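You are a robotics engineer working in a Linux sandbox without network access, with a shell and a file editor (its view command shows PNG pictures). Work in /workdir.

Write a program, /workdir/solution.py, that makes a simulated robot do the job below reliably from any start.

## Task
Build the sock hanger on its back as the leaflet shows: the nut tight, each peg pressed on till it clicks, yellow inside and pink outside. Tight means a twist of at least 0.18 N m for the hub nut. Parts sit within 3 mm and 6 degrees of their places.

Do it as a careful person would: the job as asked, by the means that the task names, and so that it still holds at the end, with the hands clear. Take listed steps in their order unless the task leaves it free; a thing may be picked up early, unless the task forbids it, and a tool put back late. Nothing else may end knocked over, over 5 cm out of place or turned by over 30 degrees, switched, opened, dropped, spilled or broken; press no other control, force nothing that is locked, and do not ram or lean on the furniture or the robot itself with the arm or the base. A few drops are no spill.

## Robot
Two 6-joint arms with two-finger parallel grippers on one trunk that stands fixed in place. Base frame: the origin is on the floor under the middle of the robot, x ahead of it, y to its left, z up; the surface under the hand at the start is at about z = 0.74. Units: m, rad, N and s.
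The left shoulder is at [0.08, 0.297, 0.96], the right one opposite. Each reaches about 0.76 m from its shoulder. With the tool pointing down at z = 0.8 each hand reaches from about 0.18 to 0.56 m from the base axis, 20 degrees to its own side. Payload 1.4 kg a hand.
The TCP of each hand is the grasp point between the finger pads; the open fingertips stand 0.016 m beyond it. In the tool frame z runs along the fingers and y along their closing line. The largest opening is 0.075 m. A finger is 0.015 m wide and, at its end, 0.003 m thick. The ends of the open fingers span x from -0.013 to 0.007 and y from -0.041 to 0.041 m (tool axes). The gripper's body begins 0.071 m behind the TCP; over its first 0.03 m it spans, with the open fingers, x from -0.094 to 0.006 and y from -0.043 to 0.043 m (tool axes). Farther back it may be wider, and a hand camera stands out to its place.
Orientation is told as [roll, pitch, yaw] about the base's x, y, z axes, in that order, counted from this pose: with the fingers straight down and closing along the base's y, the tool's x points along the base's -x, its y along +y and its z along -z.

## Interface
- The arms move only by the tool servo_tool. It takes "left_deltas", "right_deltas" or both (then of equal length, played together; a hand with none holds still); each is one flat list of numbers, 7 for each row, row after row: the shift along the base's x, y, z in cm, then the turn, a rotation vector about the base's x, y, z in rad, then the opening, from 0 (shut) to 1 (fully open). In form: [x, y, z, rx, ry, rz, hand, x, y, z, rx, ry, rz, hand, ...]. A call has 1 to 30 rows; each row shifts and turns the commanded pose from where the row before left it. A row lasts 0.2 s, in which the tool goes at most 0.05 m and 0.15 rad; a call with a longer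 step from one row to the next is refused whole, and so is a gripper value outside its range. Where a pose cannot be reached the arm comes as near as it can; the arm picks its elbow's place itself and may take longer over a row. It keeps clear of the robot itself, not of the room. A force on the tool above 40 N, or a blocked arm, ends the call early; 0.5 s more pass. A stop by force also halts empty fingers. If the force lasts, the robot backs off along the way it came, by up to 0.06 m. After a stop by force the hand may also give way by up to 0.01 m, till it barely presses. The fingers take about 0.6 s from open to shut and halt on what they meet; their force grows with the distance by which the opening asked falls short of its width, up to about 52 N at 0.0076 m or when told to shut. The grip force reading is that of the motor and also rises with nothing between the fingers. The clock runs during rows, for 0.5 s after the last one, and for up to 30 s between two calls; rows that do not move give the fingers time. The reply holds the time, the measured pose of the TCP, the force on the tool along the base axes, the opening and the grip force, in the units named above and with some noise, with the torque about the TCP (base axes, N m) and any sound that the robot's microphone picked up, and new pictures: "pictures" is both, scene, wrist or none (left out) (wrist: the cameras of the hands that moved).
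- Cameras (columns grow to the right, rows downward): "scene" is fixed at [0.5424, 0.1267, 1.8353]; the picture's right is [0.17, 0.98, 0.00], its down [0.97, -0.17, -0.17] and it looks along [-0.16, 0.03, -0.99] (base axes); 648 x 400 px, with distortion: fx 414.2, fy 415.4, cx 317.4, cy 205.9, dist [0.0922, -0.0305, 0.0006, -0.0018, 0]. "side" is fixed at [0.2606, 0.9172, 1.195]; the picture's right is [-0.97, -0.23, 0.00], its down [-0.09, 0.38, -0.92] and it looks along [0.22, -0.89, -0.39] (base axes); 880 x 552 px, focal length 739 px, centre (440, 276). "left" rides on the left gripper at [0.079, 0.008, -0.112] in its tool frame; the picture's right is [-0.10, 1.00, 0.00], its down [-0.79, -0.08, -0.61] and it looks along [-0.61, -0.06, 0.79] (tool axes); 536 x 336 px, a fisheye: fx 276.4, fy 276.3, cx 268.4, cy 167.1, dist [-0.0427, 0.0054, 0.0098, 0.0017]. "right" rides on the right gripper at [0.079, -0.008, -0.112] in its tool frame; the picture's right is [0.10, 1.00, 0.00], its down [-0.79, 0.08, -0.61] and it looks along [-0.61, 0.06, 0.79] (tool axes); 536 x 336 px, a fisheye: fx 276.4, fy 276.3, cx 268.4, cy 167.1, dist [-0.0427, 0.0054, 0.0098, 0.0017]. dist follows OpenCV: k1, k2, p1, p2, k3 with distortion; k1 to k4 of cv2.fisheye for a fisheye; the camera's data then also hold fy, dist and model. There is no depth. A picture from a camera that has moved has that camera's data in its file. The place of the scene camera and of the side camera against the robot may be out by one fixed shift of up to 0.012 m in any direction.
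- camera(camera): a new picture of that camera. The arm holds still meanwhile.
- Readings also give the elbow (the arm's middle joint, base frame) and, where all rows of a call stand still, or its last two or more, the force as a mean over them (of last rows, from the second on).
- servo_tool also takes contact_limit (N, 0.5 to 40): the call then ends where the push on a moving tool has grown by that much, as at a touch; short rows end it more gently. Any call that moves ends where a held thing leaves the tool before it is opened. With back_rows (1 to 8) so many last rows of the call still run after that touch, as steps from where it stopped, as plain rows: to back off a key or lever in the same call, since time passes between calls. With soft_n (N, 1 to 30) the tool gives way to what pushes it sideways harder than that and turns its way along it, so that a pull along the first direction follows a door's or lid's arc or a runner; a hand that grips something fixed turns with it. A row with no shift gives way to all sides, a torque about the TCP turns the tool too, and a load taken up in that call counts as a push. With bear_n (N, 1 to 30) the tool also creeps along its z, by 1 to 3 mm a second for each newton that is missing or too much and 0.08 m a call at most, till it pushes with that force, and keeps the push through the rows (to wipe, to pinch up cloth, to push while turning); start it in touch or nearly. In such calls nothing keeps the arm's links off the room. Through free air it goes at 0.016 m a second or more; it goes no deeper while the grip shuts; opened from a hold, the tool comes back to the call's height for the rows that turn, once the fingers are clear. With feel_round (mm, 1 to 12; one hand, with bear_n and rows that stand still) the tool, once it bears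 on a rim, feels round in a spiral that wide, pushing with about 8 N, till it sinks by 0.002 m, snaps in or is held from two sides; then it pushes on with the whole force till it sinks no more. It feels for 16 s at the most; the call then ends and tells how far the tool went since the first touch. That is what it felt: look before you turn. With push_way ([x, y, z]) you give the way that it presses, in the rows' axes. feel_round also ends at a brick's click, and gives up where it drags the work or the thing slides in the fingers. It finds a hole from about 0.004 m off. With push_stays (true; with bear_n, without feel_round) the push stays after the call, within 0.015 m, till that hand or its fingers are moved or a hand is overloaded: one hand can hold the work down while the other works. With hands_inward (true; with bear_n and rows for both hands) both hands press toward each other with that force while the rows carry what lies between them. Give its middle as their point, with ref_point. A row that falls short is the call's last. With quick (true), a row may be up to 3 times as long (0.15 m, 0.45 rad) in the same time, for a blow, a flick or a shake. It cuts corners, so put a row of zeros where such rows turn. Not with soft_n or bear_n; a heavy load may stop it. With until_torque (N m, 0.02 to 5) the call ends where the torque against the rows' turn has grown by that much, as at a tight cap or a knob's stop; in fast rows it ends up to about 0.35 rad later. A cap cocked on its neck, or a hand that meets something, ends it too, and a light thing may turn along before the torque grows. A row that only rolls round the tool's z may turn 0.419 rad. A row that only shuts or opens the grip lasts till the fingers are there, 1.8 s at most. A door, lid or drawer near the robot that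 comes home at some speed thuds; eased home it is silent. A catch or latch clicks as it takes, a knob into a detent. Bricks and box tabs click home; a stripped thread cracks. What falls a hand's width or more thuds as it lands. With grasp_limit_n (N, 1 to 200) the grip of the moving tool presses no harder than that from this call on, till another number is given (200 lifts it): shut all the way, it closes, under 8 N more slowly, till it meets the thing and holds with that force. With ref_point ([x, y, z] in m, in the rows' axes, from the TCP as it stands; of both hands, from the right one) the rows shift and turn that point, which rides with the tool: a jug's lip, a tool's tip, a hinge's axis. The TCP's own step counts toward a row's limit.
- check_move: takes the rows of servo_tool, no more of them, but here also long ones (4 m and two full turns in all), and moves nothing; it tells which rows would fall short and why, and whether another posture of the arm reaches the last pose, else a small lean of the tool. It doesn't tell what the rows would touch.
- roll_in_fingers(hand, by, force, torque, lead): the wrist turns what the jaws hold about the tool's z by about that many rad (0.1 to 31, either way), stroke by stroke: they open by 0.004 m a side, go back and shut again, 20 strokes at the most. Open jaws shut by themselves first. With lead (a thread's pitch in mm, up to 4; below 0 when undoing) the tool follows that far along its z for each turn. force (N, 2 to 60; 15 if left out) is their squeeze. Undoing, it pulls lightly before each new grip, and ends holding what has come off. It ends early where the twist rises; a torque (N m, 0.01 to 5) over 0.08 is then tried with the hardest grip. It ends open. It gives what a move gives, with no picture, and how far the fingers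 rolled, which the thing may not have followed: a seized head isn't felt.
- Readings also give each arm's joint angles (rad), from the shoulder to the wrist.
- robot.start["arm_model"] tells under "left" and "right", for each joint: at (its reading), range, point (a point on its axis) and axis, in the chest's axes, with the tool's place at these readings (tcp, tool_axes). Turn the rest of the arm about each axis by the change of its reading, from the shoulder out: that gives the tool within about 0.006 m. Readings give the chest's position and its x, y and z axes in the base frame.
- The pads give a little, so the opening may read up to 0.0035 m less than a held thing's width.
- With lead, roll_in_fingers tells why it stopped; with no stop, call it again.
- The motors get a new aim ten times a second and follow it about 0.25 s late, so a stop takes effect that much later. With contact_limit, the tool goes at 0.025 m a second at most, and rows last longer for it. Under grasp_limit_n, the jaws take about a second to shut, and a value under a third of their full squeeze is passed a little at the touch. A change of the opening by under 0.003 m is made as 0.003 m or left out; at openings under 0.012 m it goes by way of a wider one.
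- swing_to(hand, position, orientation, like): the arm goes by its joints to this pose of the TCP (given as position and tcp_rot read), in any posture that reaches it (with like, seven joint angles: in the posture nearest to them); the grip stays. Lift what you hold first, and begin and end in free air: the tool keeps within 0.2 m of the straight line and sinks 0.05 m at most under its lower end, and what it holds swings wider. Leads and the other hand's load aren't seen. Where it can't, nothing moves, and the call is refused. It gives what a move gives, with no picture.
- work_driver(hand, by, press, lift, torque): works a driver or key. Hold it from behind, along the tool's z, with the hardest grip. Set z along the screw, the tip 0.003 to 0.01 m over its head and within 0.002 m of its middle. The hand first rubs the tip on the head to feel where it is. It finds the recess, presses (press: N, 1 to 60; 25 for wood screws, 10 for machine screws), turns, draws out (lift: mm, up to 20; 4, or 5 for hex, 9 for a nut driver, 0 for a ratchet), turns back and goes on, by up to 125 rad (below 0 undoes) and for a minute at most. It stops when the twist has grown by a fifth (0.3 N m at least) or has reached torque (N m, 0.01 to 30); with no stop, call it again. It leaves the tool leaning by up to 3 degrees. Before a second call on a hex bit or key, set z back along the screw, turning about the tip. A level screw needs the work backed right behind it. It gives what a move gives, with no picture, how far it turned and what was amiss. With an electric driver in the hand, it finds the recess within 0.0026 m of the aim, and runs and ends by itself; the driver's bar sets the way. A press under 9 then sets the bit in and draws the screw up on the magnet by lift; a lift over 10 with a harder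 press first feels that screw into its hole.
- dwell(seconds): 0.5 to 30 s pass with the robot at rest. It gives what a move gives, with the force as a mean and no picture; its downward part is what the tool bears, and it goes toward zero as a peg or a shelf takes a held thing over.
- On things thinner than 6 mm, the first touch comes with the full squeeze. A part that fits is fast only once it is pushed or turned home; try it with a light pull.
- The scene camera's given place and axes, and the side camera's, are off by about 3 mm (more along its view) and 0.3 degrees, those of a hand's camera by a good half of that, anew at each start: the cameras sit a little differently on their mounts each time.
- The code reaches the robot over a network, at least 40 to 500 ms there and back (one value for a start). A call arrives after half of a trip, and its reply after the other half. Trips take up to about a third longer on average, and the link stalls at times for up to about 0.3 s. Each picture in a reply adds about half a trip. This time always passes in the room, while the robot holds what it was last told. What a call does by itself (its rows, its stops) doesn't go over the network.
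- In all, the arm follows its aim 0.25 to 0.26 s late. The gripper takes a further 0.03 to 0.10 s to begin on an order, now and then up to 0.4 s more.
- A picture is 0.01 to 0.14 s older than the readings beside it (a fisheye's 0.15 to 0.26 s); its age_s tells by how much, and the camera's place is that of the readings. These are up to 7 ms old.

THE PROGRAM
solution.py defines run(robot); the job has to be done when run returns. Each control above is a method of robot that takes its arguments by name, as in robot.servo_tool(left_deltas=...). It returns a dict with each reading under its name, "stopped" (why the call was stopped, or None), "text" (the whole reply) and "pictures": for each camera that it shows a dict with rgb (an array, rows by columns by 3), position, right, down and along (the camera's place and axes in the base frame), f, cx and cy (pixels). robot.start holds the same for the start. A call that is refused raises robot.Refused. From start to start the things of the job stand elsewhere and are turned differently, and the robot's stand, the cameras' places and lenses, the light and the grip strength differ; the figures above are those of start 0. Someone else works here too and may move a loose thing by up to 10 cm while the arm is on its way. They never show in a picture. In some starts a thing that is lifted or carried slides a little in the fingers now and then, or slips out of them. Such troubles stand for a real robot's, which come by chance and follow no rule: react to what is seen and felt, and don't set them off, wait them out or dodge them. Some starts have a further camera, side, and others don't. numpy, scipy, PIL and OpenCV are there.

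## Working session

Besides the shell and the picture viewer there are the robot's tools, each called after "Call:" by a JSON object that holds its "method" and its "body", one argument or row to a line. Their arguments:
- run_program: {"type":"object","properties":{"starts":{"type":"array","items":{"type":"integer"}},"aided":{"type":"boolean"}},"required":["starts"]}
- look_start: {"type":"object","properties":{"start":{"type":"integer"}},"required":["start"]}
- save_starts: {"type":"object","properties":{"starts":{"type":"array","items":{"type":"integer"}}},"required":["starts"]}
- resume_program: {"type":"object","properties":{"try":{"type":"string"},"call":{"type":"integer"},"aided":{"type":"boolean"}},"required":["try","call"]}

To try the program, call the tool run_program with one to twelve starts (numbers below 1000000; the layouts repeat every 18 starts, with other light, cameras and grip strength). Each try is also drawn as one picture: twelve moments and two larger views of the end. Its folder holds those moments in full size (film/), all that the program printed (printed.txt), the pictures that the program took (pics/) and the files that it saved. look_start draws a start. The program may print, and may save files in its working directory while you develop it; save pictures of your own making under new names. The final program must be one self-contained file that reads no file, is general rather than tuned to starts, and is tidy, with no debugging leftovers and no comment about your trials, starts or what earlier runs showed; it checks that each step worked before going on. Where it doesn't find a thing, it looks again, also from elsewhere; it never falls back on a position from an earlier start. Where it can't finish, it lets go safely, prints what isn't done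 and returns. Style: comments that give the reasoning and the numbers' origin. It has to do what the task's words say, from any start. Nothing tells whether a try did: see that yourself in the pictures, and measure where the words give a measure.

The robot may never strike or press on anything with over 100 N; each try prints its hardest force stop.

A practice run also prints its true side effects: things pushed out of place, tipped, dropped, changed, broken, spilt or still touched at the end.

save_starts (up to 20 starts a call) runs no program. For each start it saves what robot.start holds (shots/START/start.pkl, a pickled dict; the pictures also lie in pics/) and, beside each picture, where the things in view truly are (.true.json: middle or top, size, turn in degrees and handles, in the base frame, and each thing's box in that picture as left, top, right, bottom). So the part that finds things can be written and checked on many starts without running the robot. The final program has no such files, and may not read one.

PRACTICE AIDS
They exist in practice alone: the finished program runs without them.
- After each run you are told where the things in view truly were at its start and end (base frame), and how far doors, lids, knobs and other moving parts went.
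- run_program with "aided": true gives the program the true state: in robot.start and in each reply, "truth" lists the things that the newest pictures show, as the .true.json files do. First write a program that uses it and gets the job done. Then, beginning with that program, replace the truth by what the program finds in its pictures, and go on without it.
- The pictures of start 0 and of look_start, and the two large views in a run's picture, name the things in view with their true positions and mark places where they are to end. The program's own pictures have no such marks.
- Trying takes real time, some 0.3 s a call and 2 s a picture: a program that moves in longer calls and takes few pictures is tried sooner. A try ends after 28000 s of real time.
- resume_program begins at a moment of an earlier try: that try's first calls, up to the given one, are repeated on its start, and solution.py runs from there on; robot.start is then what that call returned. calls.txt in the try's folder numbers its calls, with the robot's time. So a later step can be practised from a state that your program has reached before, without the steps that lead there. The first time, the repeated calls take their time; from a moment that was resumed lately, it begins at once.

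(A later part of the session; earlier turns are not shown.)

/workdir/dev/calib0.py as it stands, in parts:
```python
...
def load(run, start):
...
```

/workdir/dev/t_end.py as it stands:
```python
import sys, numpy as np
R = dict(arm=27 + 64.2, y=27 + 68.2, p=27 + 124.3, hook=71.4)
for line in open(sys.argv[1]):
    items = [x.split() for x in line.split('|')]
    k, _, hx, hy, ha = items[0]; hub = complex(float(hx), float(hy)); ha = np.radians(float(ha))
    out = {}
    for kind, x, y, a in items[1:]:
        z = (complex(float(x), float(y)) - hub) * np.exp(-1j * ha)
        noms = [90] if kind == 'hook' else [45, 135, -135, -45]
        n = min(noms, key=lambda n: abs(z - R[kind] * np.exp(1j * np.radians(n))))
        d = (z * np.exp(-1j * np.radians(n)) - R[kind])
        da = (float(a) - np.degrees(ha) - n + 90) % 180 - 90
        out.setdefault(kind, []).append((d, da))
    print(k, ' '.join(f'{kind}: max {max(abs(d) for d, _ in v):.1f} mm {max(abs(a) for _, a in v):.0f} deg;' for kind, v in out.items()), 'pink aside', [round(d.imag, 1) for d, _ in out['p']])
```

View /workdir/v/m1.png

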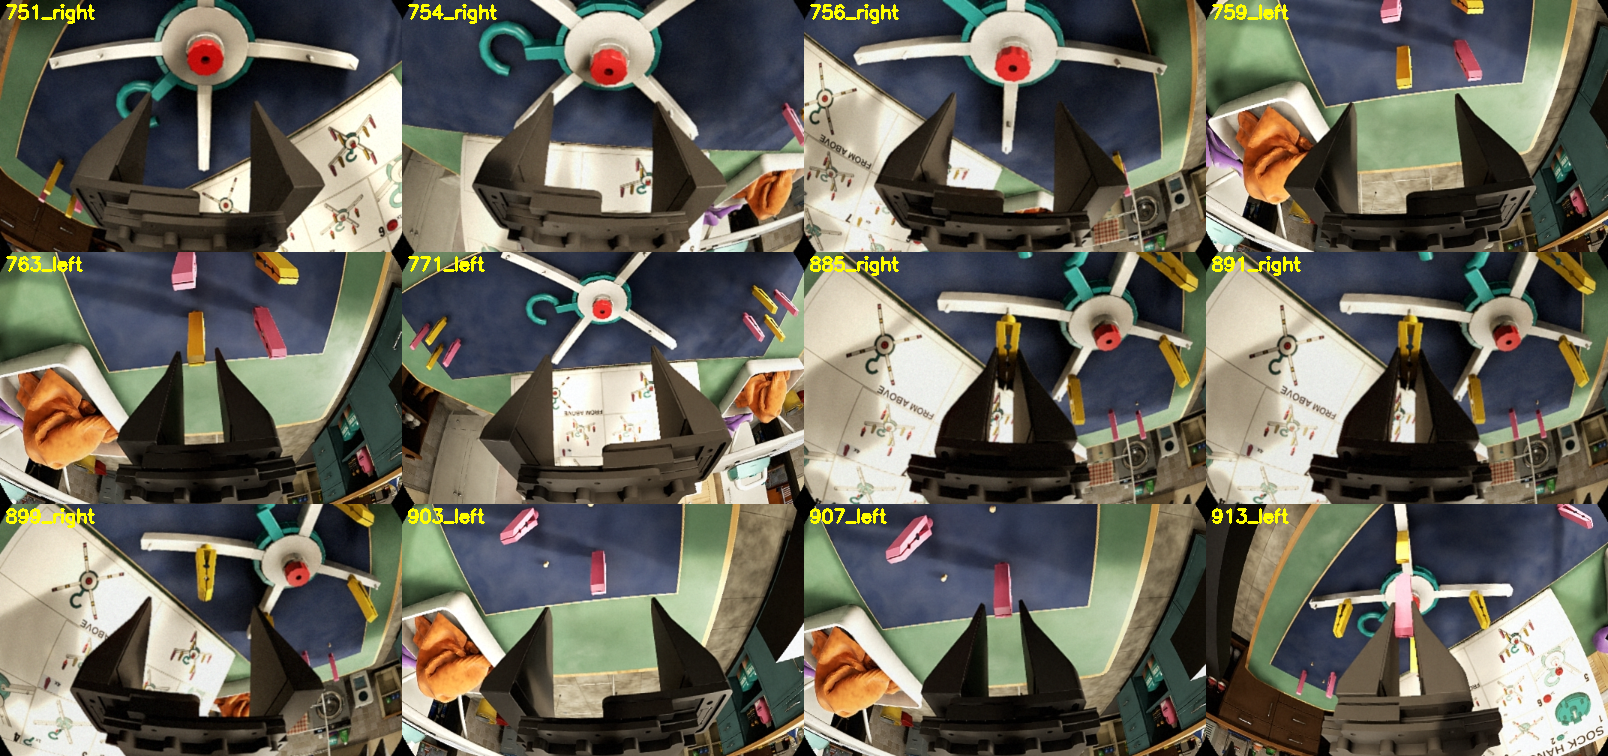

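```bash
cd /workdir/runs/041_start200; python - <<'EOF'
import glob, json, os
L = [l.split() for l in open('calls.txt')]
t = {int(l[0]): float(l[1]) for l in L}
print(' '.join(f'{n}:{t[n]-t[n-1]:.1f}' for n in range(690, 745)), t[690])
for n in (759, 763, 771, 773, 779):
    for f in glob.glob(f'pics/{n}_*.json'): print(f, json.load(open(f))['position'], json.load(open(f))['along'])
print(sorted(int(os.path.basename(f).split('_')[0]) for f in glob.glob('pics/*.png'))[:20]); print(' '.join(f'{n}:{t[n]-t[n-1]:.1f}' for n in range(2, 32)))
EOF
```

```text
690:5.3 691:5.1 692:0.8 693:2.7 694:0.8 695:2.5 696:0.9 697:6.2 698:2.9 699:0.8 700:1.7 701:1.6 702:0.8 703:0.9 704:1.7 705:0.8 706:0.9 707:1.2 708:1.2 709:1.4 710:3.7 711:0.8 712:3.7 713:0.8 714:1.6 715:1.6 716:0.9 717:0.8 718:0.8 719:0.8 720:1.6 721:0.8 722:1.0 723:1.4 724:4.7 725:0.8 726:1.2 727:1.4 728:0.8 729:1.2 730:0.8 731:1.0 732:2.6 733:1.0 734:0.9 735:0.8 736:1.3 737:0.8 738:0.8 739:0.8 740:2.6 741:3.0 742:1.6 743:1.3 744:1.1 1297.9
pics/759_left.json [0.4105, 0.2525, 0.9566] [0.1434, 0.7128, -0.6866]
pics/763_left.json [0.4138, 0.2521, 0.9241] [0.1105, 0.7198, -0.6854]
pics/771_left.json [0.2321, 0.0243, 1.0263] [0.7976, -0.1052, -0.594]
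pics/773_left.json [0.2675, 0.2987, 0.9529] [0.7521, -0.0948, -0.6522]
pics/779_left.json [0.2704, 0.2987, 0.9189] [0.7473, -0.1062, -0.6558]
[0, 0, 0, 0, 4, 6, 9, 12, 15, 19, 22, 25, 27, 32, 35, 38, 44, 57, 60, 63]
2:2.4 3:0.1 4:2.9 5:0.8 6:6.7 7:0.8 8:6.7 9:0.8 10:6.3 11:0.9 12:6.8 13:2.7 14:0.8 15:5.6 16:0.8 17:4.5 18:0.8 19:4.2 20:0.8 21:5.9 22:2.5 23:0.8 24:7.7 25:0.8 26:4.9 27:0.8 28:4.3 29:1.7 30:0.8 31:0.8
```

View /workdir/runs/041_start200/pics/763_left.png

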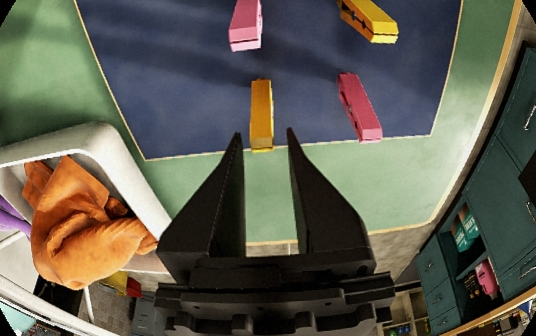

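```bash
cd /workdir; cat > solution.py <<'EOF'
def run(robot):
    print(robot.start['text'][:1500])
    for camera in ('scene', 'side', 'left'):
        try: robot.camera(camera=camera)
        except robot.Refused as e: print(e)
    print(robot.dwell(seconds=1)['text'][:700])
EOF
```

```text
(no output)
```

Call:
{"method": "resume_program", "body": {
  "try": "041_start200",
  "call": 706
}}

```text
start 200: the program ran to its end; ended at 1331 s after 4 calls; force stops 1, the hardest at 40 N; side effects: socks yellow1 is still touched; picture: runs/042_start200/film.png
truly, at the start (base frame, m): hanger hub middle [0.495, -0.012, 0.766], turned 165.0 degrees; hanger arm middle [0.354, 0.235, 0.759], turned 6.0 degrees; hanger arm middle [0.374, 0.175, 0.759], turned 0.0 degrees; hanger arm middle [0.341, -0.163, 0.759], turned -22.0 degrees; hanger arm middle [0.374, -0.225, 0.759], turned 0.0 degrees; hanger hook middle [0.576, -0.265, 0.752], turned -171.0 degrees; clamp disc middle [0.588, 0.273, 0.75], turned 152.0 degrees; hub nut middle [0.533, 0.365, 0.754], turned 95.0 degrees; yellow hanger peg middle [0.37, 0.285, 0.78], turned -90.0 degrees; yellow hanger peg middle [0.43, 0.345, 0.78], turned -90.0 degrees; yellow hanger peg middle [0.37, -0.285, 0.78], turned -90.0 degrees; yellow hanger peg middle [0.43, -0.345, 0.78], turned -90.0 degrees; pink hanger peg middle [0.43, 0.285, 0.78], turned -90.0 degrees; pink hanger peg middle [0.37, 0.345, 0.78], turned -90.0 degrees; pink hanger peg middle [0.43, -0.285, 0.78], turned -90.0 degrees; pink hanger peg middle [0.37, -0.345, 0.78], turned -90.0 degrees
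truly, at the end (base frame, m): hanger hub middle [0.393, 0.019, 0.767], turned -176.0 degrees; hanger arm middle [0.334, -0.05, 0.759], turned -130.0 degrees; hanger arm middle [0.452, 0.089, 0.759], turned 49.0 degrees; hanger arm middle [0.323, 0.078, 0.759], turned 140.0 degrees; hanger arm middle [0.462, -0.04, 0.759], turned -40.0 degrees; hanger hook middle [0.398, -0.052, 0.755], turned -86.0 degrees; clamp disc middle [0.392, 0.02, 0.769], turned 23.0 degrees; hub nut middle [0.393, 0.019, 0.783], turned 117.0 degrees; yellow hanger peg middle [0.37, 0.285, 0.78], turned -90.0 degrees; yellow hanger peg middle [0.43, 0.347, 0.781], turned -92.0 degrees; yellow hanger peg middle [0.37, -0.285, 0.78], turned -90.0 degrees; yellow hanger peg middle [0.43, -0.345, 0.78], turned -90.0 degrees; pink hanger peg middle [0.43, 0.285, 0.78], turned -90.0 degrees; pink hanger peg middle [0.37, 0.345, 0.78], turned -90.0 degrees; pink hanger peg middle [0.43, -0.285, 0.78], turned -90.0 degrees; pink hanger peg middle [0.37, -0.345, 0.78], turned -90.0 degrees
t: 1329.0
left_position: [0.4299, 0.3477, 0.8088]
left_tcp_rot: [-0.049, -0.15, 1.532]
left_wrist_force: [1.4, 0.5, 2.7]
left_mean force: [0.47, 0.2, 3.62]
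left_torque: [0.04, 0.1, -0.01]
left_width: 0.0109
left_gripper_force: 50.9
left_joint angles: [-0.182, 0.517, 0.0, 1.866, 0.679, 1.707, 1.34]
left_elbow: [0.2079, 0.3271, 1.19]
right_position: [0.2758, -0.5845, 1.0009]
right_tcp_rot: [-0.014, -0.017, -0.913]
right_wrist_force: [-0.8, 0.7, -0.9]
right_mean force: [0.67, -1.29, -0.22]
right_torque: [-0.03, -0.03, -0.03]
right_width: 0.0749
right_gripper_force: 0.1
right_joint angles: [-0.915, 0.515, 0.0, 1.087, 1.522, 1.585, -0.002]
right_elbow: [0.1519, -0.419, 1.1899]
left joints allow a turn about the tool's z of: [3.491, -0.698]
chest position: [-0.0001, 0.0001, 0.96]
chest axes: [[1.0, 0.0, 0.0], [0.0, 1.0, 0.0], [0.0, 0.0, 1.0]]
stops so far: 1, the hardest at 40 N
stopped in row 1 (left hand): the force on the tool passed its limit at 40 N (the readings are from after the stop); the commanded pose is now the measured one
t: 1331.1
left_position: [0.4302, 0.3477, 0.8087]
left_tcp_rot: [-0.049, -0.15, 1.532]
left_wrist_force: [1.9, 0.8, 2.2]
left_mean force: [1.11, 0.44, 2.14]
left_torque: [-0.01, 0.04, -0.05]
left_width: 0.0109
left_gripper_force: 51.2
left_joint angles: [-0.182, 0.517, 0.0, 1.866, 0.677, 1.707, 1.342]
left_elbow: [0.2079, 0.3271, 1.19]
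right_position: [0.2758, -0.5845, 1.0009]
right_tcp_rot: [-0.014, -0.017, -0.913]
right_wrist_force: [-0.8, 1.2, -1.2]
right_mean force: [-0.78, 1.58, -0.64]
right_torque: [-0.02, -0.05, 0.01]
right_width: 0.0749
right_gripper_force: 0.1
right_joint angles: [-0.915, 0.515, 0.0, 1.086, 1.522, 1.585, -0.002]
right_elbow: [0.1519, -0.419, 1.1899]
chest position:
```

View /workdir/runs/042_start200/film.png

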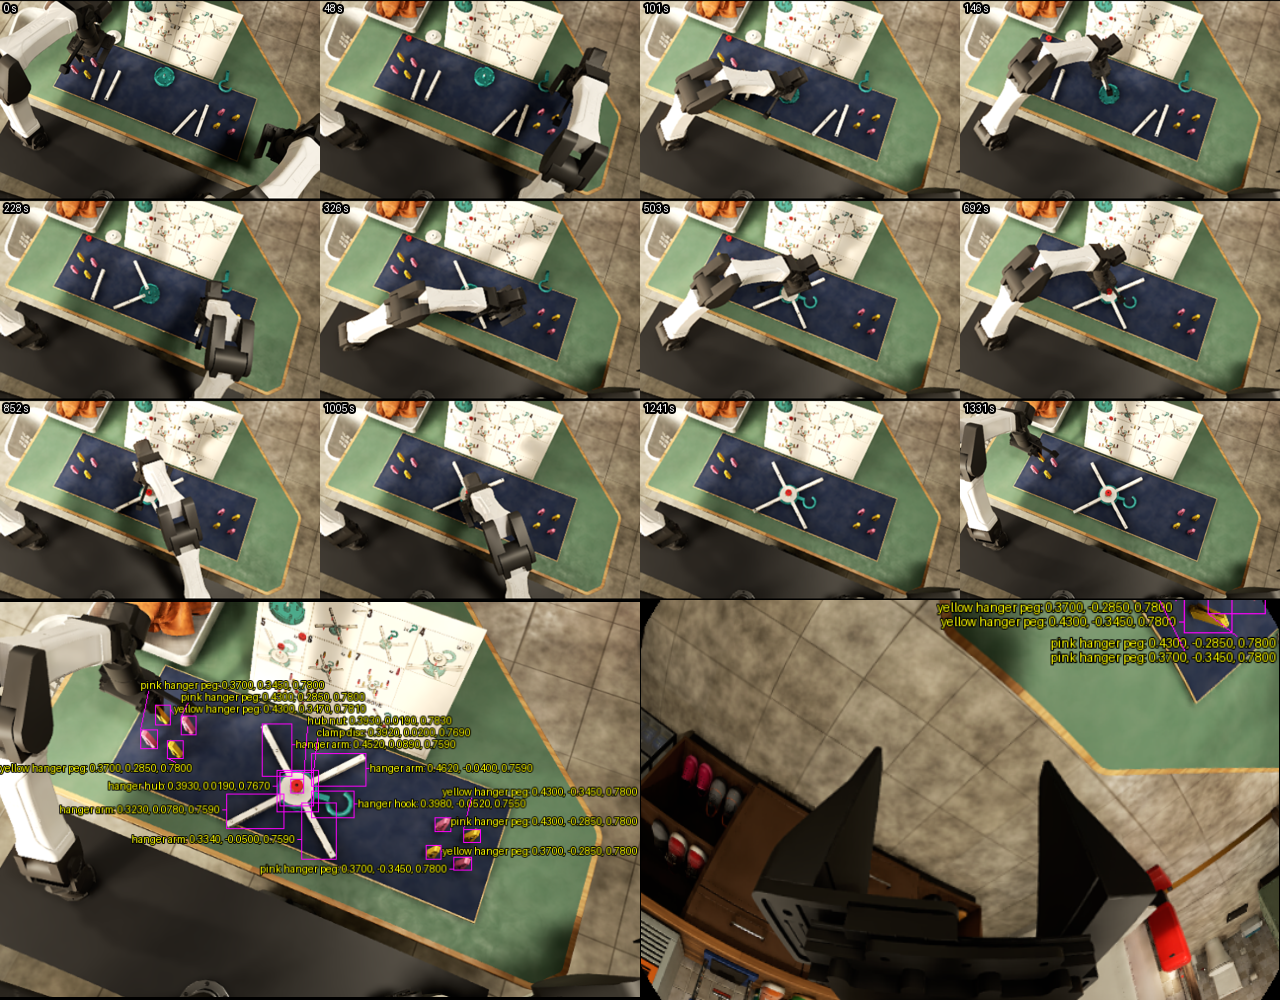

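```bash
cd /workdir; cp /tmp/final_041.py solution.py; cmp solution.py runs/041_start200/solution.py && echo restored; ls runs/042_start200/pics | tail -8
```

```text
restored
768_scene.json
768_scene.png
769_side.json
769_side.png
770_left.json
770_left.png
```

Call:
{"method": "run_program", "body": {
  "starts": [204,205,206,207,208,209]
}}

```text
start 204: the program ran to its end; ended at 1491 s after 854 calls; force stops 0; side effects: none; picture: runs/043_start204/film.png
truly, at the start (base frame, m): hanger hub middle [0.459, -0.022, 0.766], turned 50.0 degrees; hanger arm middle [0.334, 0.277, 0.759], turned 21.0 degrees; hanger arm middle [0.374, 0.225, 0.759], turned 0.0 degrees; hanger arm middle [0.305, -0.144, 0.759], turned 172.0 degrees; hanger arm middle [0.286, 0.14, 0.759], turned 165.0 degrees; hanger hook middle [0.505, -0.195, 0.755], turned -90.0 degrees; clamp disc middle [0.505, 0.265, 0.753], turned -90.0 degrees; hub nut middle [0.539, 0.421, 0.754], turned 176.0 degrees; yellow hanger peg middle [0.37, 0.335, 0.78], turned -90.0 degrees; yellow hanger peg middle [0.43, 0.395, 0.78], turned -90.0 degrees; yellow hanger peg middle [0.37, -0.235, 0.78], turned -90.0 degrees; yellow hanger peg middle [0.43, -0.295, 0.78], turned -90.0 degrees; pink hanger peg middle [0.43, 0.335, 0.78], turned -90.0 degrees; pink hanger peg middle [0.37, 0.395, 0.78], turned -90.0 degrees; pink hanger peg middle [0.43, -0.235, 0.78], turned -90.0 degrees; pink hanger peg middle [0.37, -0.295, 0.78], turned -90.0 degrees
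truly, at the end (base frame, m): hanger hub middle [0.415, 0.022, 0.767], turned 3.0 degrees; hanger arm middle [0.477, 0.089, 0.759], turned 47.0 degrees; hanger arm middle [0.354, -0.046, 0.759], turned -131.0 degrees; hanger arm middle [0.346, 0.082, 0.759], turned 139.0 degrees; hanger arm middle [0.483, -0.038, 0.759], turned -42.0 degrees; hanger hook middle [0.409, 0.093, 0.755], turned 96.0 degrees; clamp disc middle [0.415, 0.022, 0.769], turned -128.0 degrees; hub nut middle [0.415, 0.022, 0.783], turned 7.0 degrees; yellow hanger peg middle [0.343, 0.084, 0.796], turned 139.0 degrees; yellow hanger peg middle [0.479, 0.092, 0.797], turned -132.0 degrees; yellow hanger peg middle [0.352, -0.049, 0.796], turned -131.0 degrees; yellow hanger peg middle [0.486, -0.041, 0.796], turned -42.0 degrees; pink hanger peg middle [0.517, 0.133, 0.797], turned -133.0 degrees; pink hanger peg middle [0.301, 0.121, 0.797], turned 138.0 degrees; pink hanger peg middle [0.528, -0.078, 0.796], turned -43.0 degrees; pink hanger peg middle [0.315, -0.091, 0.797], turned -131.0 degrees
The sock hanger is built.

start 205: the program ran to its end; ended at 1773 s after 887 calls; force stops 0; side effects: none; picture: runs/043_start205/film.png
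truly, at the start (base frame, m): hanger hub middle [0.541, -0.127, 0.766], turned 98.0 degrees; hanger arm middle [0.361, 0.134, 0.759], turned -171.0 degrees; hanger arm middle [0.424, 0.075, 0.759], turned 0.0 degrees; hanger arm middle [0.335, -0.117, 0.759], turned 96.0 degrees; hanger arm middle [0.424, -0.325, 0.759], turned 0.0 degrees; hanger hook middle [0.555, -0.345, 0.755], turned -90.0 degrees; clamp disc middle [0.555, 0.115, 0.753], turned -90.0 degrees; hub nut middle [0.549, 0.193, 0.754], turned 135.0 degrees; yellow hanger peg middle [0.42, 0.185, 0.78], turned -90.0 degrees; yellow hanger peg middle [0.48, 0.245, 0.78], turned -90.0 degrees; yellow hanger peg middle [0.42, -0.385, 0.78], turned -90.0 degrees; yellow hanger peg middle [0.48, -0.445, 0.78], turned -90.0 degrees; pink hanger peg middle [0.48, 0.185, 0.78], turned -90.0 degrees; pink hanger peg middle [0.42, 0.245, 0.78], turned -90.0 degrees; pink hanger peg middle [0.48, -0.385, 0.78], turned -90.0 degrees; pink hanger peg middle [0.42, -0.445, 0.78], turned -90.0 degrees
truly, at the end (base frame, m): hanger hub middle [0.444, -0.141, 0.767], turned -91.0 degrees; hanger arm middle [0.51, -0.079, 0.759], turned 44.0 degrees; hanger arm middle [0.379, -0.205, 0.759], turned -136.0 degrees; hanger arm middle [0.508, -0.207, 0.759], turned -46.0 degrees; hanger arm middle [0.381, -0.076, 0.759], turned 134.0 degrees; hanger hook middle [0.516, -0.143, 0.755], turned -1.0 degrees; clamp disc middle [0.445, -0.142, 0.769], turned 72.0 degrees; hub nut middle [0.444, -0.141, 0.783], turned 179.0 degrees; yellow hanger peg middle [0.51, -0.21, 0.796], turned 133.0 degrees; yellow hanger peg middle [0.376, -0.208, 0.797], turned 44.0 degrees; yellow hanger peg middle [0.513, -0.076, 0.797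], turned 44.0 degrees; yellow hanger peg middle [0.379, -0.073, 0.796], turned 134.0 degrees; pink hanger peg middle [0.339, -0.033, 0.796], turned -47.0 degrees; pink hanger peg middle [0.336, -0.246, 0.797], turned 44.0 degrees; pink hanger peg middle [0.553, -0.037, 0.797], turned 43.0 degrees; pink hanger peg middle [0.549, -0.251, 0.796], turned -47.0 degrees
The sock hanger is built.

start 206: the program ran to its end; ended at 2225 s after 1303 calls; force stops 0; side effects: none; picture: runs/043_start206/film.png
truly, at the start (base frame, m): hanger hub middle [0.469, -0.157, 0.766], turned -92.0 degrees; hanger arm middle [0.347, 0.087, 0.759], turned -176.0 degrees; hanger arm middle [0.424, 0.125, 0.759], turned 0.0 degrees; hanger arm middle [0.424, -0.225, 0.759], turned 0.0 degrees; hanger arm middle [0.339, -0.117, 0.759], turned -86.0 degrees; hanger hook middle [0.555, -0.295, 0.755], turned -90.0 degrees; clamp disc middle [0.555, 0.165, 0.753], turned -90.0 degrees; hub nut middle [0.443, 0.367, 0.75], turned -17.0 degrees; yellow hanger peg middle [0.42, 0.235, 0.78], turned -90.0 degrees; yellow hanger peg middle [0.48, 0.295, 0.78], turned -90.0 degrees; yellow hanger peg middle [0.42, -0.335, 0.78], turned -90.0 degrees; yellow hanger peg middle [0.48, -0.395, 0.78], turned -90.0 degrees; pink hanger peg middle [0.48, 0.235, 0.78], turned -90.0 degrees; pink hanger peg middle [0.42, 0.295, 0.78], turned -90.0 degrees; pink hanger peg middle [0.48, -0.335, 0.78], turned -90.0 degrees; pink hanger peg middle [0.42, -0.395, 0.78], turned -90.0 degrees
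truly, at the end (base frame, m): hanger hub middle [0.446, -0.069, 0.767], turned 1.0 degrees; hanger arm middle [0.511, -0.134, 0.759], turned -45.0 degrees; hanger arm middle [0.381, -0.006, 0.759], turned 136.0 degrees; hanger arm middle [0.51, -0.004, 0.759], turned 45.0 degrees; hanger arm middle [0.383, -0.135, 0.759], turned -134.0 degrees; hanger hook middle [0.445, 0.002, 0.755], turned 90.0 degrees; clamp disc middle [0.447, -0.069, 0.769], turned -22.0 degrees; hub nut middle [0.446, -0.069, 0.783], turned -149.0 degrees; yellow hanger peg middle [0.38, -0.138, 0.797], turned 46.0 degrees; yellow hanger peg middle [0.378, -0.003, 0.797], turned -44.0 degrees; yellow hanger peg middle [0.513, -0.136, 0.796], turned -45.0 degrees; yellow hanger peg middle [0.513, -0.002, 0.797], turned 45.0 degrees; pink hanger peg middle [0.338, 0.036, 0.797], turned -44.0 degrees; pink hanger peg middle [0.342, -0.178, 0.797], turned -134.0 degrees; pink hanger peg middle [0.552, 0.038, 0.797], turned 45.0 degrees; pink hanger peg middle [0.553, -0.176, 0.797], turned -45.0 degrees
The sock hanger is built.

start 207: the program ran to its end; ended at 1836 s after 966 calls; force stops 0; side effects: none; picture: runs/043_start207/film.png
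truly, at the start (base frame, m): hanger hub middle [0.429, 0.088, 0.766], turned 2.0 degrees; hanger arm middle [0.225, -0.01, 0.759], turned -123.0 degrees; hanger arm middle [0.324, 0.175, 0.759], turned 0.0 degrees; hanger arm middle [0.271, -0.166, 0.759], turned -5.0 degrees; hanger arm middle [0.307, -0.246, 0.759], turned -178.0 degrees; hanger hook middle [0.455, -0.245, 0.755], turned -90.0 degrees; clamp disc middle [0.452, 0.239, 0.753], turned -178.0 degrees; hub nut middle [0.261, 0.303, 0.754], turned -2.0 degrees; yellow hanger peg middle [0.32, 0.285, 0.78], turned -90.0 degrees; yellow hanger peg middle [0.38, 0.345, 0.78], turned -90.0 degrees; yellow hanger peg middle [0.32, -0.285, 0.78], turned -90.0 degrees; yellow hanger peg middle [0.38, -0.345, 0.78], turned -90.0 degrees; pink hanger peg middle [0.38, 0.285, 0.78], turned -90.0 degrees; pink hanger peg middle [0.32, 0.345, 0.78], turned -90.0 degrees; pink hanger peg middle [0.38, -0.285, 0.78], turned -90.0 degrees; pink hanger peg middle [0.32, -0.345, 0.78], turned -90.0 degrees
truly, at the end (base frame, m): hanger hub middle [0.378, -0.033, 0.767], turned 11.0 degrees; hanger arm middle [0.428, 0.043, 0.759], turned 56.0 degrees; hanger arm middle [0.328, -0.109, 0.759], turned -123.0 degrees; hanger arm middle [0.302, 0.017, 0.759], turned 146.0 degrees; hanger arm middle [0.454, -0.083, 0.759], turned -34.0 degrees; hanger hook middle [0.363, 0.037, 0.755], turned 102.0 degrees; clamp disc middle [0.379, -0.032, 0.769], turned 129.0 degrees; hub nut middle [0.378, -0.033, 0.783], turned -144.0 degrees; yellow hanger peg middle [0.431, 0.046, 0.796], turned -124.0 degrees; yellow hanger peg middle [0.299, 0.02, 0.797], turned 147.0 degrees; yellow hanger peg middle [0.326, -0.112,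 0.797], turned -124.0 degrees; yellow hanger peg middle [0.457, -0.085, 0.797], turned -33.0 degrees; pink hanger peg middle [0.462, 0.092, 0.797], turned -124.0 degrees; pink hanger peg middle [0.252, 0.051, 0.797], turned 146.0 degrees; pink hanger peg middle [0.504, -0.116, 0.797], turned -35.0 degrees; pink hanger peg middle [0.296, -0.159, 0.797], turned 57.0 degrees
Trying again, since the fingers shut to 0 mm on the white arm.
The sock hanger is built.

start 208: the program ran to its end; ended at 1508 s after 874 calls; force stops 0; side effects: none; picture: runs/043_start208/film.png
truly, at the start (base frame, m): hanger hub middle [0.308, 0.081, 0.766], turned -13.0 degrees; hanger arm middle [0.374, 0.275, 0.759], turned 0.0 degrees; hanger arm middle [0.374, 0.225, 0.759], turned 0.0 degrees; hanger arm middle [0.298, -0.105, 0.759], turned -172.0 degrees; hanger arm middle [0.454, -0.097, 0.759], turned 31.0 degrees; hanger hook middle [0.532, -0.213, 0.755], turned -175.0 degrees; clamp disc middle [0.505, 0.265, 0.753], turned -90.0 degrees; hub nut middle [0.47, 0.466, 0.751], turned -120.0 degrees; yellow hanger peg middle [0.37, 0.335, 0.78], turned -90.0 degrees; yellow hanger peg middle [0.43, 0.395, 0.78], turned -90.0 degrees; yellow hanger peg middle [0.37, -0.235, 0.78], turned -90.0 degrees; yellow hanger peg middle [0.43, -0.295, 0.78], turned -90.0 degrees; pink hanger peg middle [0.43, 0.335, 0.78], turned -90.0 degrees; pink hanger peg middle [0.37, 0.395, 0.78], turned -90.0 degrees; pink hanger peg middle [0.43, -0.235, 0.78], turned -90.0 degrees; pink hanger peg middle [0.37, -0.295, 0.78], turned -90.0 degrees
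truly, at the end (base frame, m): hanger hub middle [0.391, 0.048, 0.767], turned 96.0 degrees; hanger arm middle [0.448, 0.119, 0.759], turned 51.0 degrees; hanger arm middle [0.462, -0.009, 0.759], turned -39.0 degrees; hanger arm middle [0.333, -0.023, 0.759], turned -129.0 degrees; hanger arm middle [0.32, 0.105, 0.759], turned 141.0 degrees; hanger hook middle [0.319, 0.039, 0.755], turned -173.0 degrees; clamp disc middle [0.391, 0.048, 0.769], turned -124.0 degrees; hub nut middle [0.391, 0.048, 0.783], turned -15.0 degrees; yellow hanger peg middle [0.451, 0.122, 0.797], turned -129.0 degrees; yellow hanger peg middle [0.317, 0.107, 0.797], turned 140.0 degrees; yellow hanger peg middle [0.331, -0.025, 0.797], turned -129.0 degrees; yellow hanger peg middle [0.465, -0.012, 0.797], turned -39.0 degrees; pink hanger peg middle [0.486, 0.166, 0.797], turned -129.0 degrees; pink hanger peg middle [0.274, 0.142, 0.797], turned 141.0 degrees; pink hanger peg middle [0.508, -0.047, 0.797], turned -40.0 degrees; pink hanger peg middle [0.296, -0.069, 0.797], turned -129.0 degrees
The sock hanger is built.

start 209: the program ran to its end; ended at 1931 s after 1017 calls; force stops 0; side effects: none; picture: runs/043_start209/film.png
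truly, at the start (base frame, m): hanger hub middle [0.441, 0.055, 0.766], turned 122.0 degrees; hanger arm middle [0.274, 0.105, 0.759], turned -128.0 degrees; hanger arm middle [0.374, 0.225, 0.759], turned 0.0 degrees; hanger arm middle [0.282, -0.195, 0.759], turned -50.0 degrees; hanger arm middle [0.282, -0.023, 0.759], turned 140.0 degrees; hanger hook middle [0.508, -0.143, 0.755], turned -88.0 degrees; clamp disc middle [0.505, 0.265, 0.753], turned -90.0 degrees; hub nut middle [0.309, 0.374, 0.754], turned 102.0 degrees; yellow hanger peg middle [0.37, 0.335, 0.78], turned -90.0 degrees; yellow hanger peg middle [0.43, 0.395, 0.78], turned -90.0 degrees; yellow hanger peg middle [0.37, -0.235, 0.78], turned -90.0 degrees; yellow hanger peg middle [0.43, -0.295, 0.78], turned -90.0 degrees; pink hanger peg middle [0.43, 0.335, 0.78], turned -90.0 degrees; pink hanger peg middle [0.37, 0.395, 0.78], turned -90.0 degrees; pink hanger peg middle [0.43, -0.235, 0.78], turned -90.0 degrees; pink hanger peg middle [0.37, -0.295, 0.78], turned -90.0 degrees
truly, at the end (base frame, m): hanger hub middle [0.422, -0.035, 0.767], turned -178.0 degrees; hanger arm middle [0.484, 0.032, 0.759], turned 47.0 degrees; hanger arm middle [0.36, -0.102, 0.759], turned -133.0 degrees; hanger arm middle [0.489, -0.097, 0.759], turned -42.0 degrees; hanger arm middle [0.354, 0.027, 0.759], turned 138.0 degrees; hanger hook middle [0.424, -0.106, 0.755], turned -88.0 degrees; clamp disc middle [0.421, -0.035, 0.769], turned -140.0 degrees; hub nut middle [0.422, -0.035, 0.783], turned 103.0 degrees; yellow hanger peg middle [0.352, 0.029, 0.796], turned 138.0 degrees; yellow hanger peg middle [0.486, 0.034, 0.797], turned -132.0 degrees; yellow hanger peg middle [0.357, -0.105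, 0.797], turned -133.0 degrees; yellow hanger peg middle [0.491, -0.099, 0.796], turned -43.0 degrees; pink hanger peg middle [0.525, 0.075, 0.797], turned -132.0 degrees; pink hanger peg middle [0.31, 0.067, 0.797], turned 138.0 degrees; pink hanger peg middle [0.533, -0.137, 0.796], turned -44.0 degrees; pink hanger peg middle [0.319, -0.146, 0.797], turned -133.0 degrees
The sock hanger is built.
```

```bash
cd /workdir/dev; cat > end043.txt <<'EOF'
204 hub 415 22 3|arm 477 89 47|arm 354 -46 -131|arm 346 82 139|arm 483 -38 -42|hook 409 93 96|y 343 84 139|y 479 92 -132|y 352 -49 -131|y 486 -41 -42|p 517 133 -133|p 301 121 138|p 528 -78 -43|p 315 -91 -131
205 hub 444 -141 -91|arm 510 -79 44|arm 379 -205 -136|arm 508 -207 -46|arm 381 -76 134|hook 516 -143 -1|y 510 -210 133|y 376 -208 44|y 513 -76 44|y 379 -73 134|p 339 -33 -47|p 336 -246 44|p 553 -37 43|p 549 -251 -47
206 hub 446 -69 1|arm 511 -134 -45|arm 381 -6 136|arm 510 -4 45|arm 383 -135 -134|hook 445 2 90|y 380 -138 46|y 378 -3 -44|y 513 -136 -45|y 513 -2 45|p 338 36 -44|p 342 -178 -134|p 552 38 45|p 553 -176 -45
207 hub 378 -33 11|arm 428 43 56|arm 328 -109 -123|arm 302 17 146|arm 454 -83 -34|hook 363 37 102|y 431 46 -124|y 299 20 147|y 326 -112 -124|y 457 -85 -33|p 462 92 -124|p 252 51 146|p 504 -116 -35|p 296 -159 57
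208 hub 391 48 96|arm 448 119 51|arm 462 -9 -39|arm 333 -23 -129|arm 320 105 141|hook 319 39 -173|y 451 122 -129|y 317 107 140|y 331 -25 -129|y 465 -12 -39|p 486 166 -129|p 274 142 141|p 508 -47 -40|p 296 -69 -129
209 hub 422 -35 -178|arm 484 32 47|arm 360 -102 -133|arm 489 -97 -42|arm 354 27 138|hook 424 -106 -88|y 352 29 138|y 486 34 -132|y 357 -105 -133|y 491 -99 -43|p 525 75 -132|p 310 67 138|p 533 -137 -44|p 319 -146 -133
EOF
python t_end.py end043.txt | sed 's/np.float64//g'; cd ..; cmp solution.py runs/043_start209/solution.py && cmp solution.py runs/041_start192/solution.py && echo "solution.py is the tried file"; grep -c "" solution.py
```

```text
204 arm: max 1.6 mm 1 deg; hook: max 2.3 mm 3 deg; y: max 2.1 mm 1 deg; p: max 2.7 mm 1 deg; pink aside [(-1.5), (2.7), (1.3), (1.3)]
205 arm: max 1.4 mm 0 deg; hook: max 1.0 mm 0 deg; y: max 1.2 mm 1 deg; p: max 1.2 mm 1 deg; pink aside [(0.5), (0.5), (-0.9), (-0.9)]
206 arm: max 1.8 mm 1 deg; hook: max 0.5 mm 1 deg; y: max 1.7 mm 1 deg; p: max 2.6 mm 1 deg; pink aside [(-0.5), (0.9), (-1.9), (-2.6)]
207 arm: max 1.1 mm 1 deg; hook: max 1.4 mm 1 deg; y: max 1.2 mm 1 deg; p: max 2.7 mm 1 deg; pink aside [(0.3), (0.8), (1.6), (2.5)]
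208 arm: max 0.6 mm 0 deg; hook: max 1.8 mm 1 deg; y: max 1.0 mm 1 deg; p: max 1.3 mm 1 deg; pink aside [(0.4), (0.6), (-0.2), (-0.2)]
209 arm: max 1.3 mm 1 deg; hook: max 0.6 mm 0 deg; y: max 1.1 mm 1 deg; p: max 1.8 mm 1 deg; pink aside [(-0.3), (1.8), (1.1), (0.4)]
solution.py is the tried file
2294
```

View /workdir/runs/043_start206/film.png

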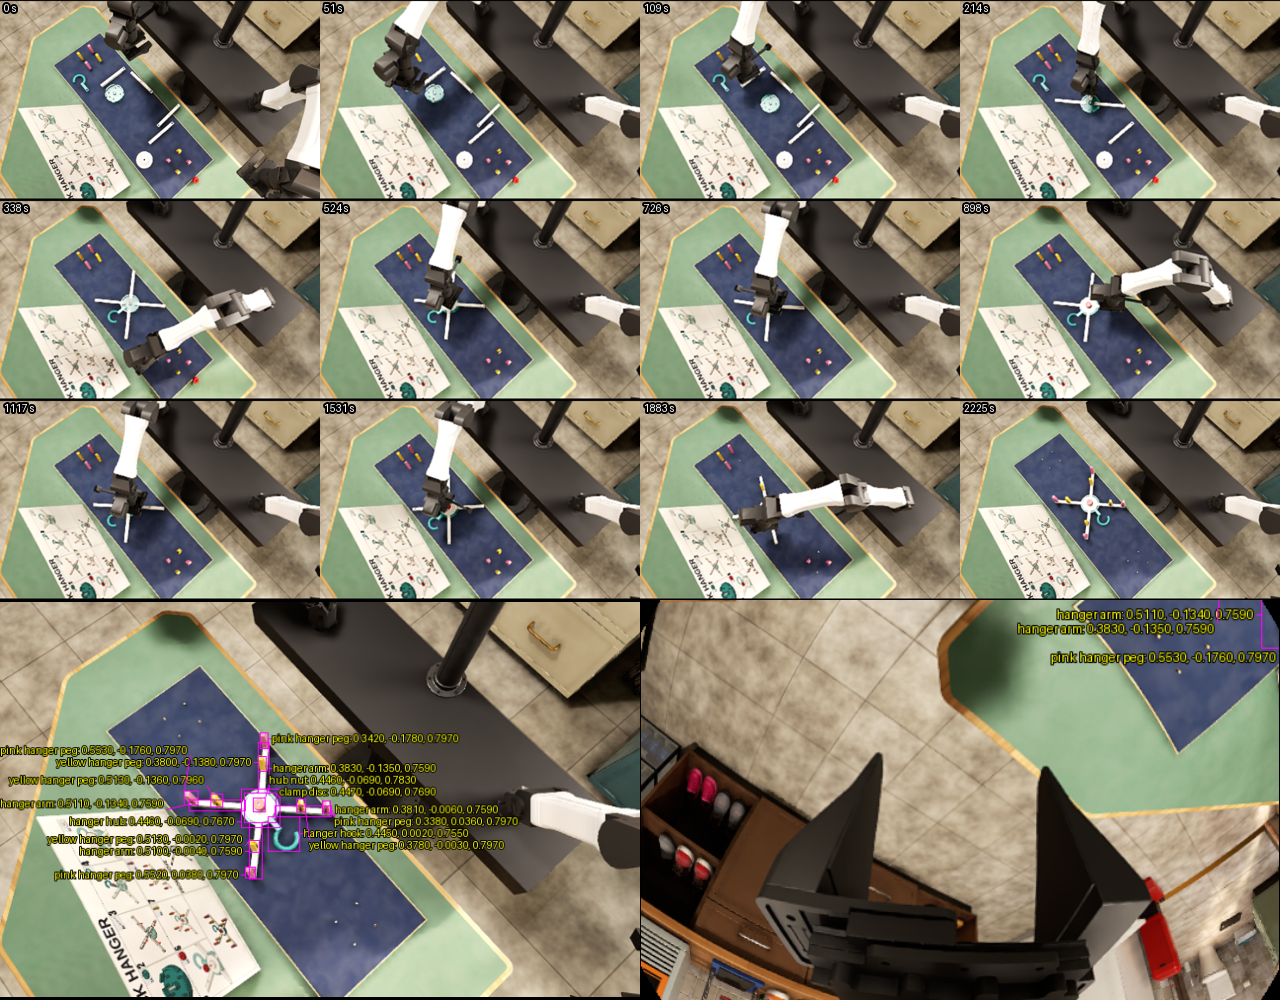

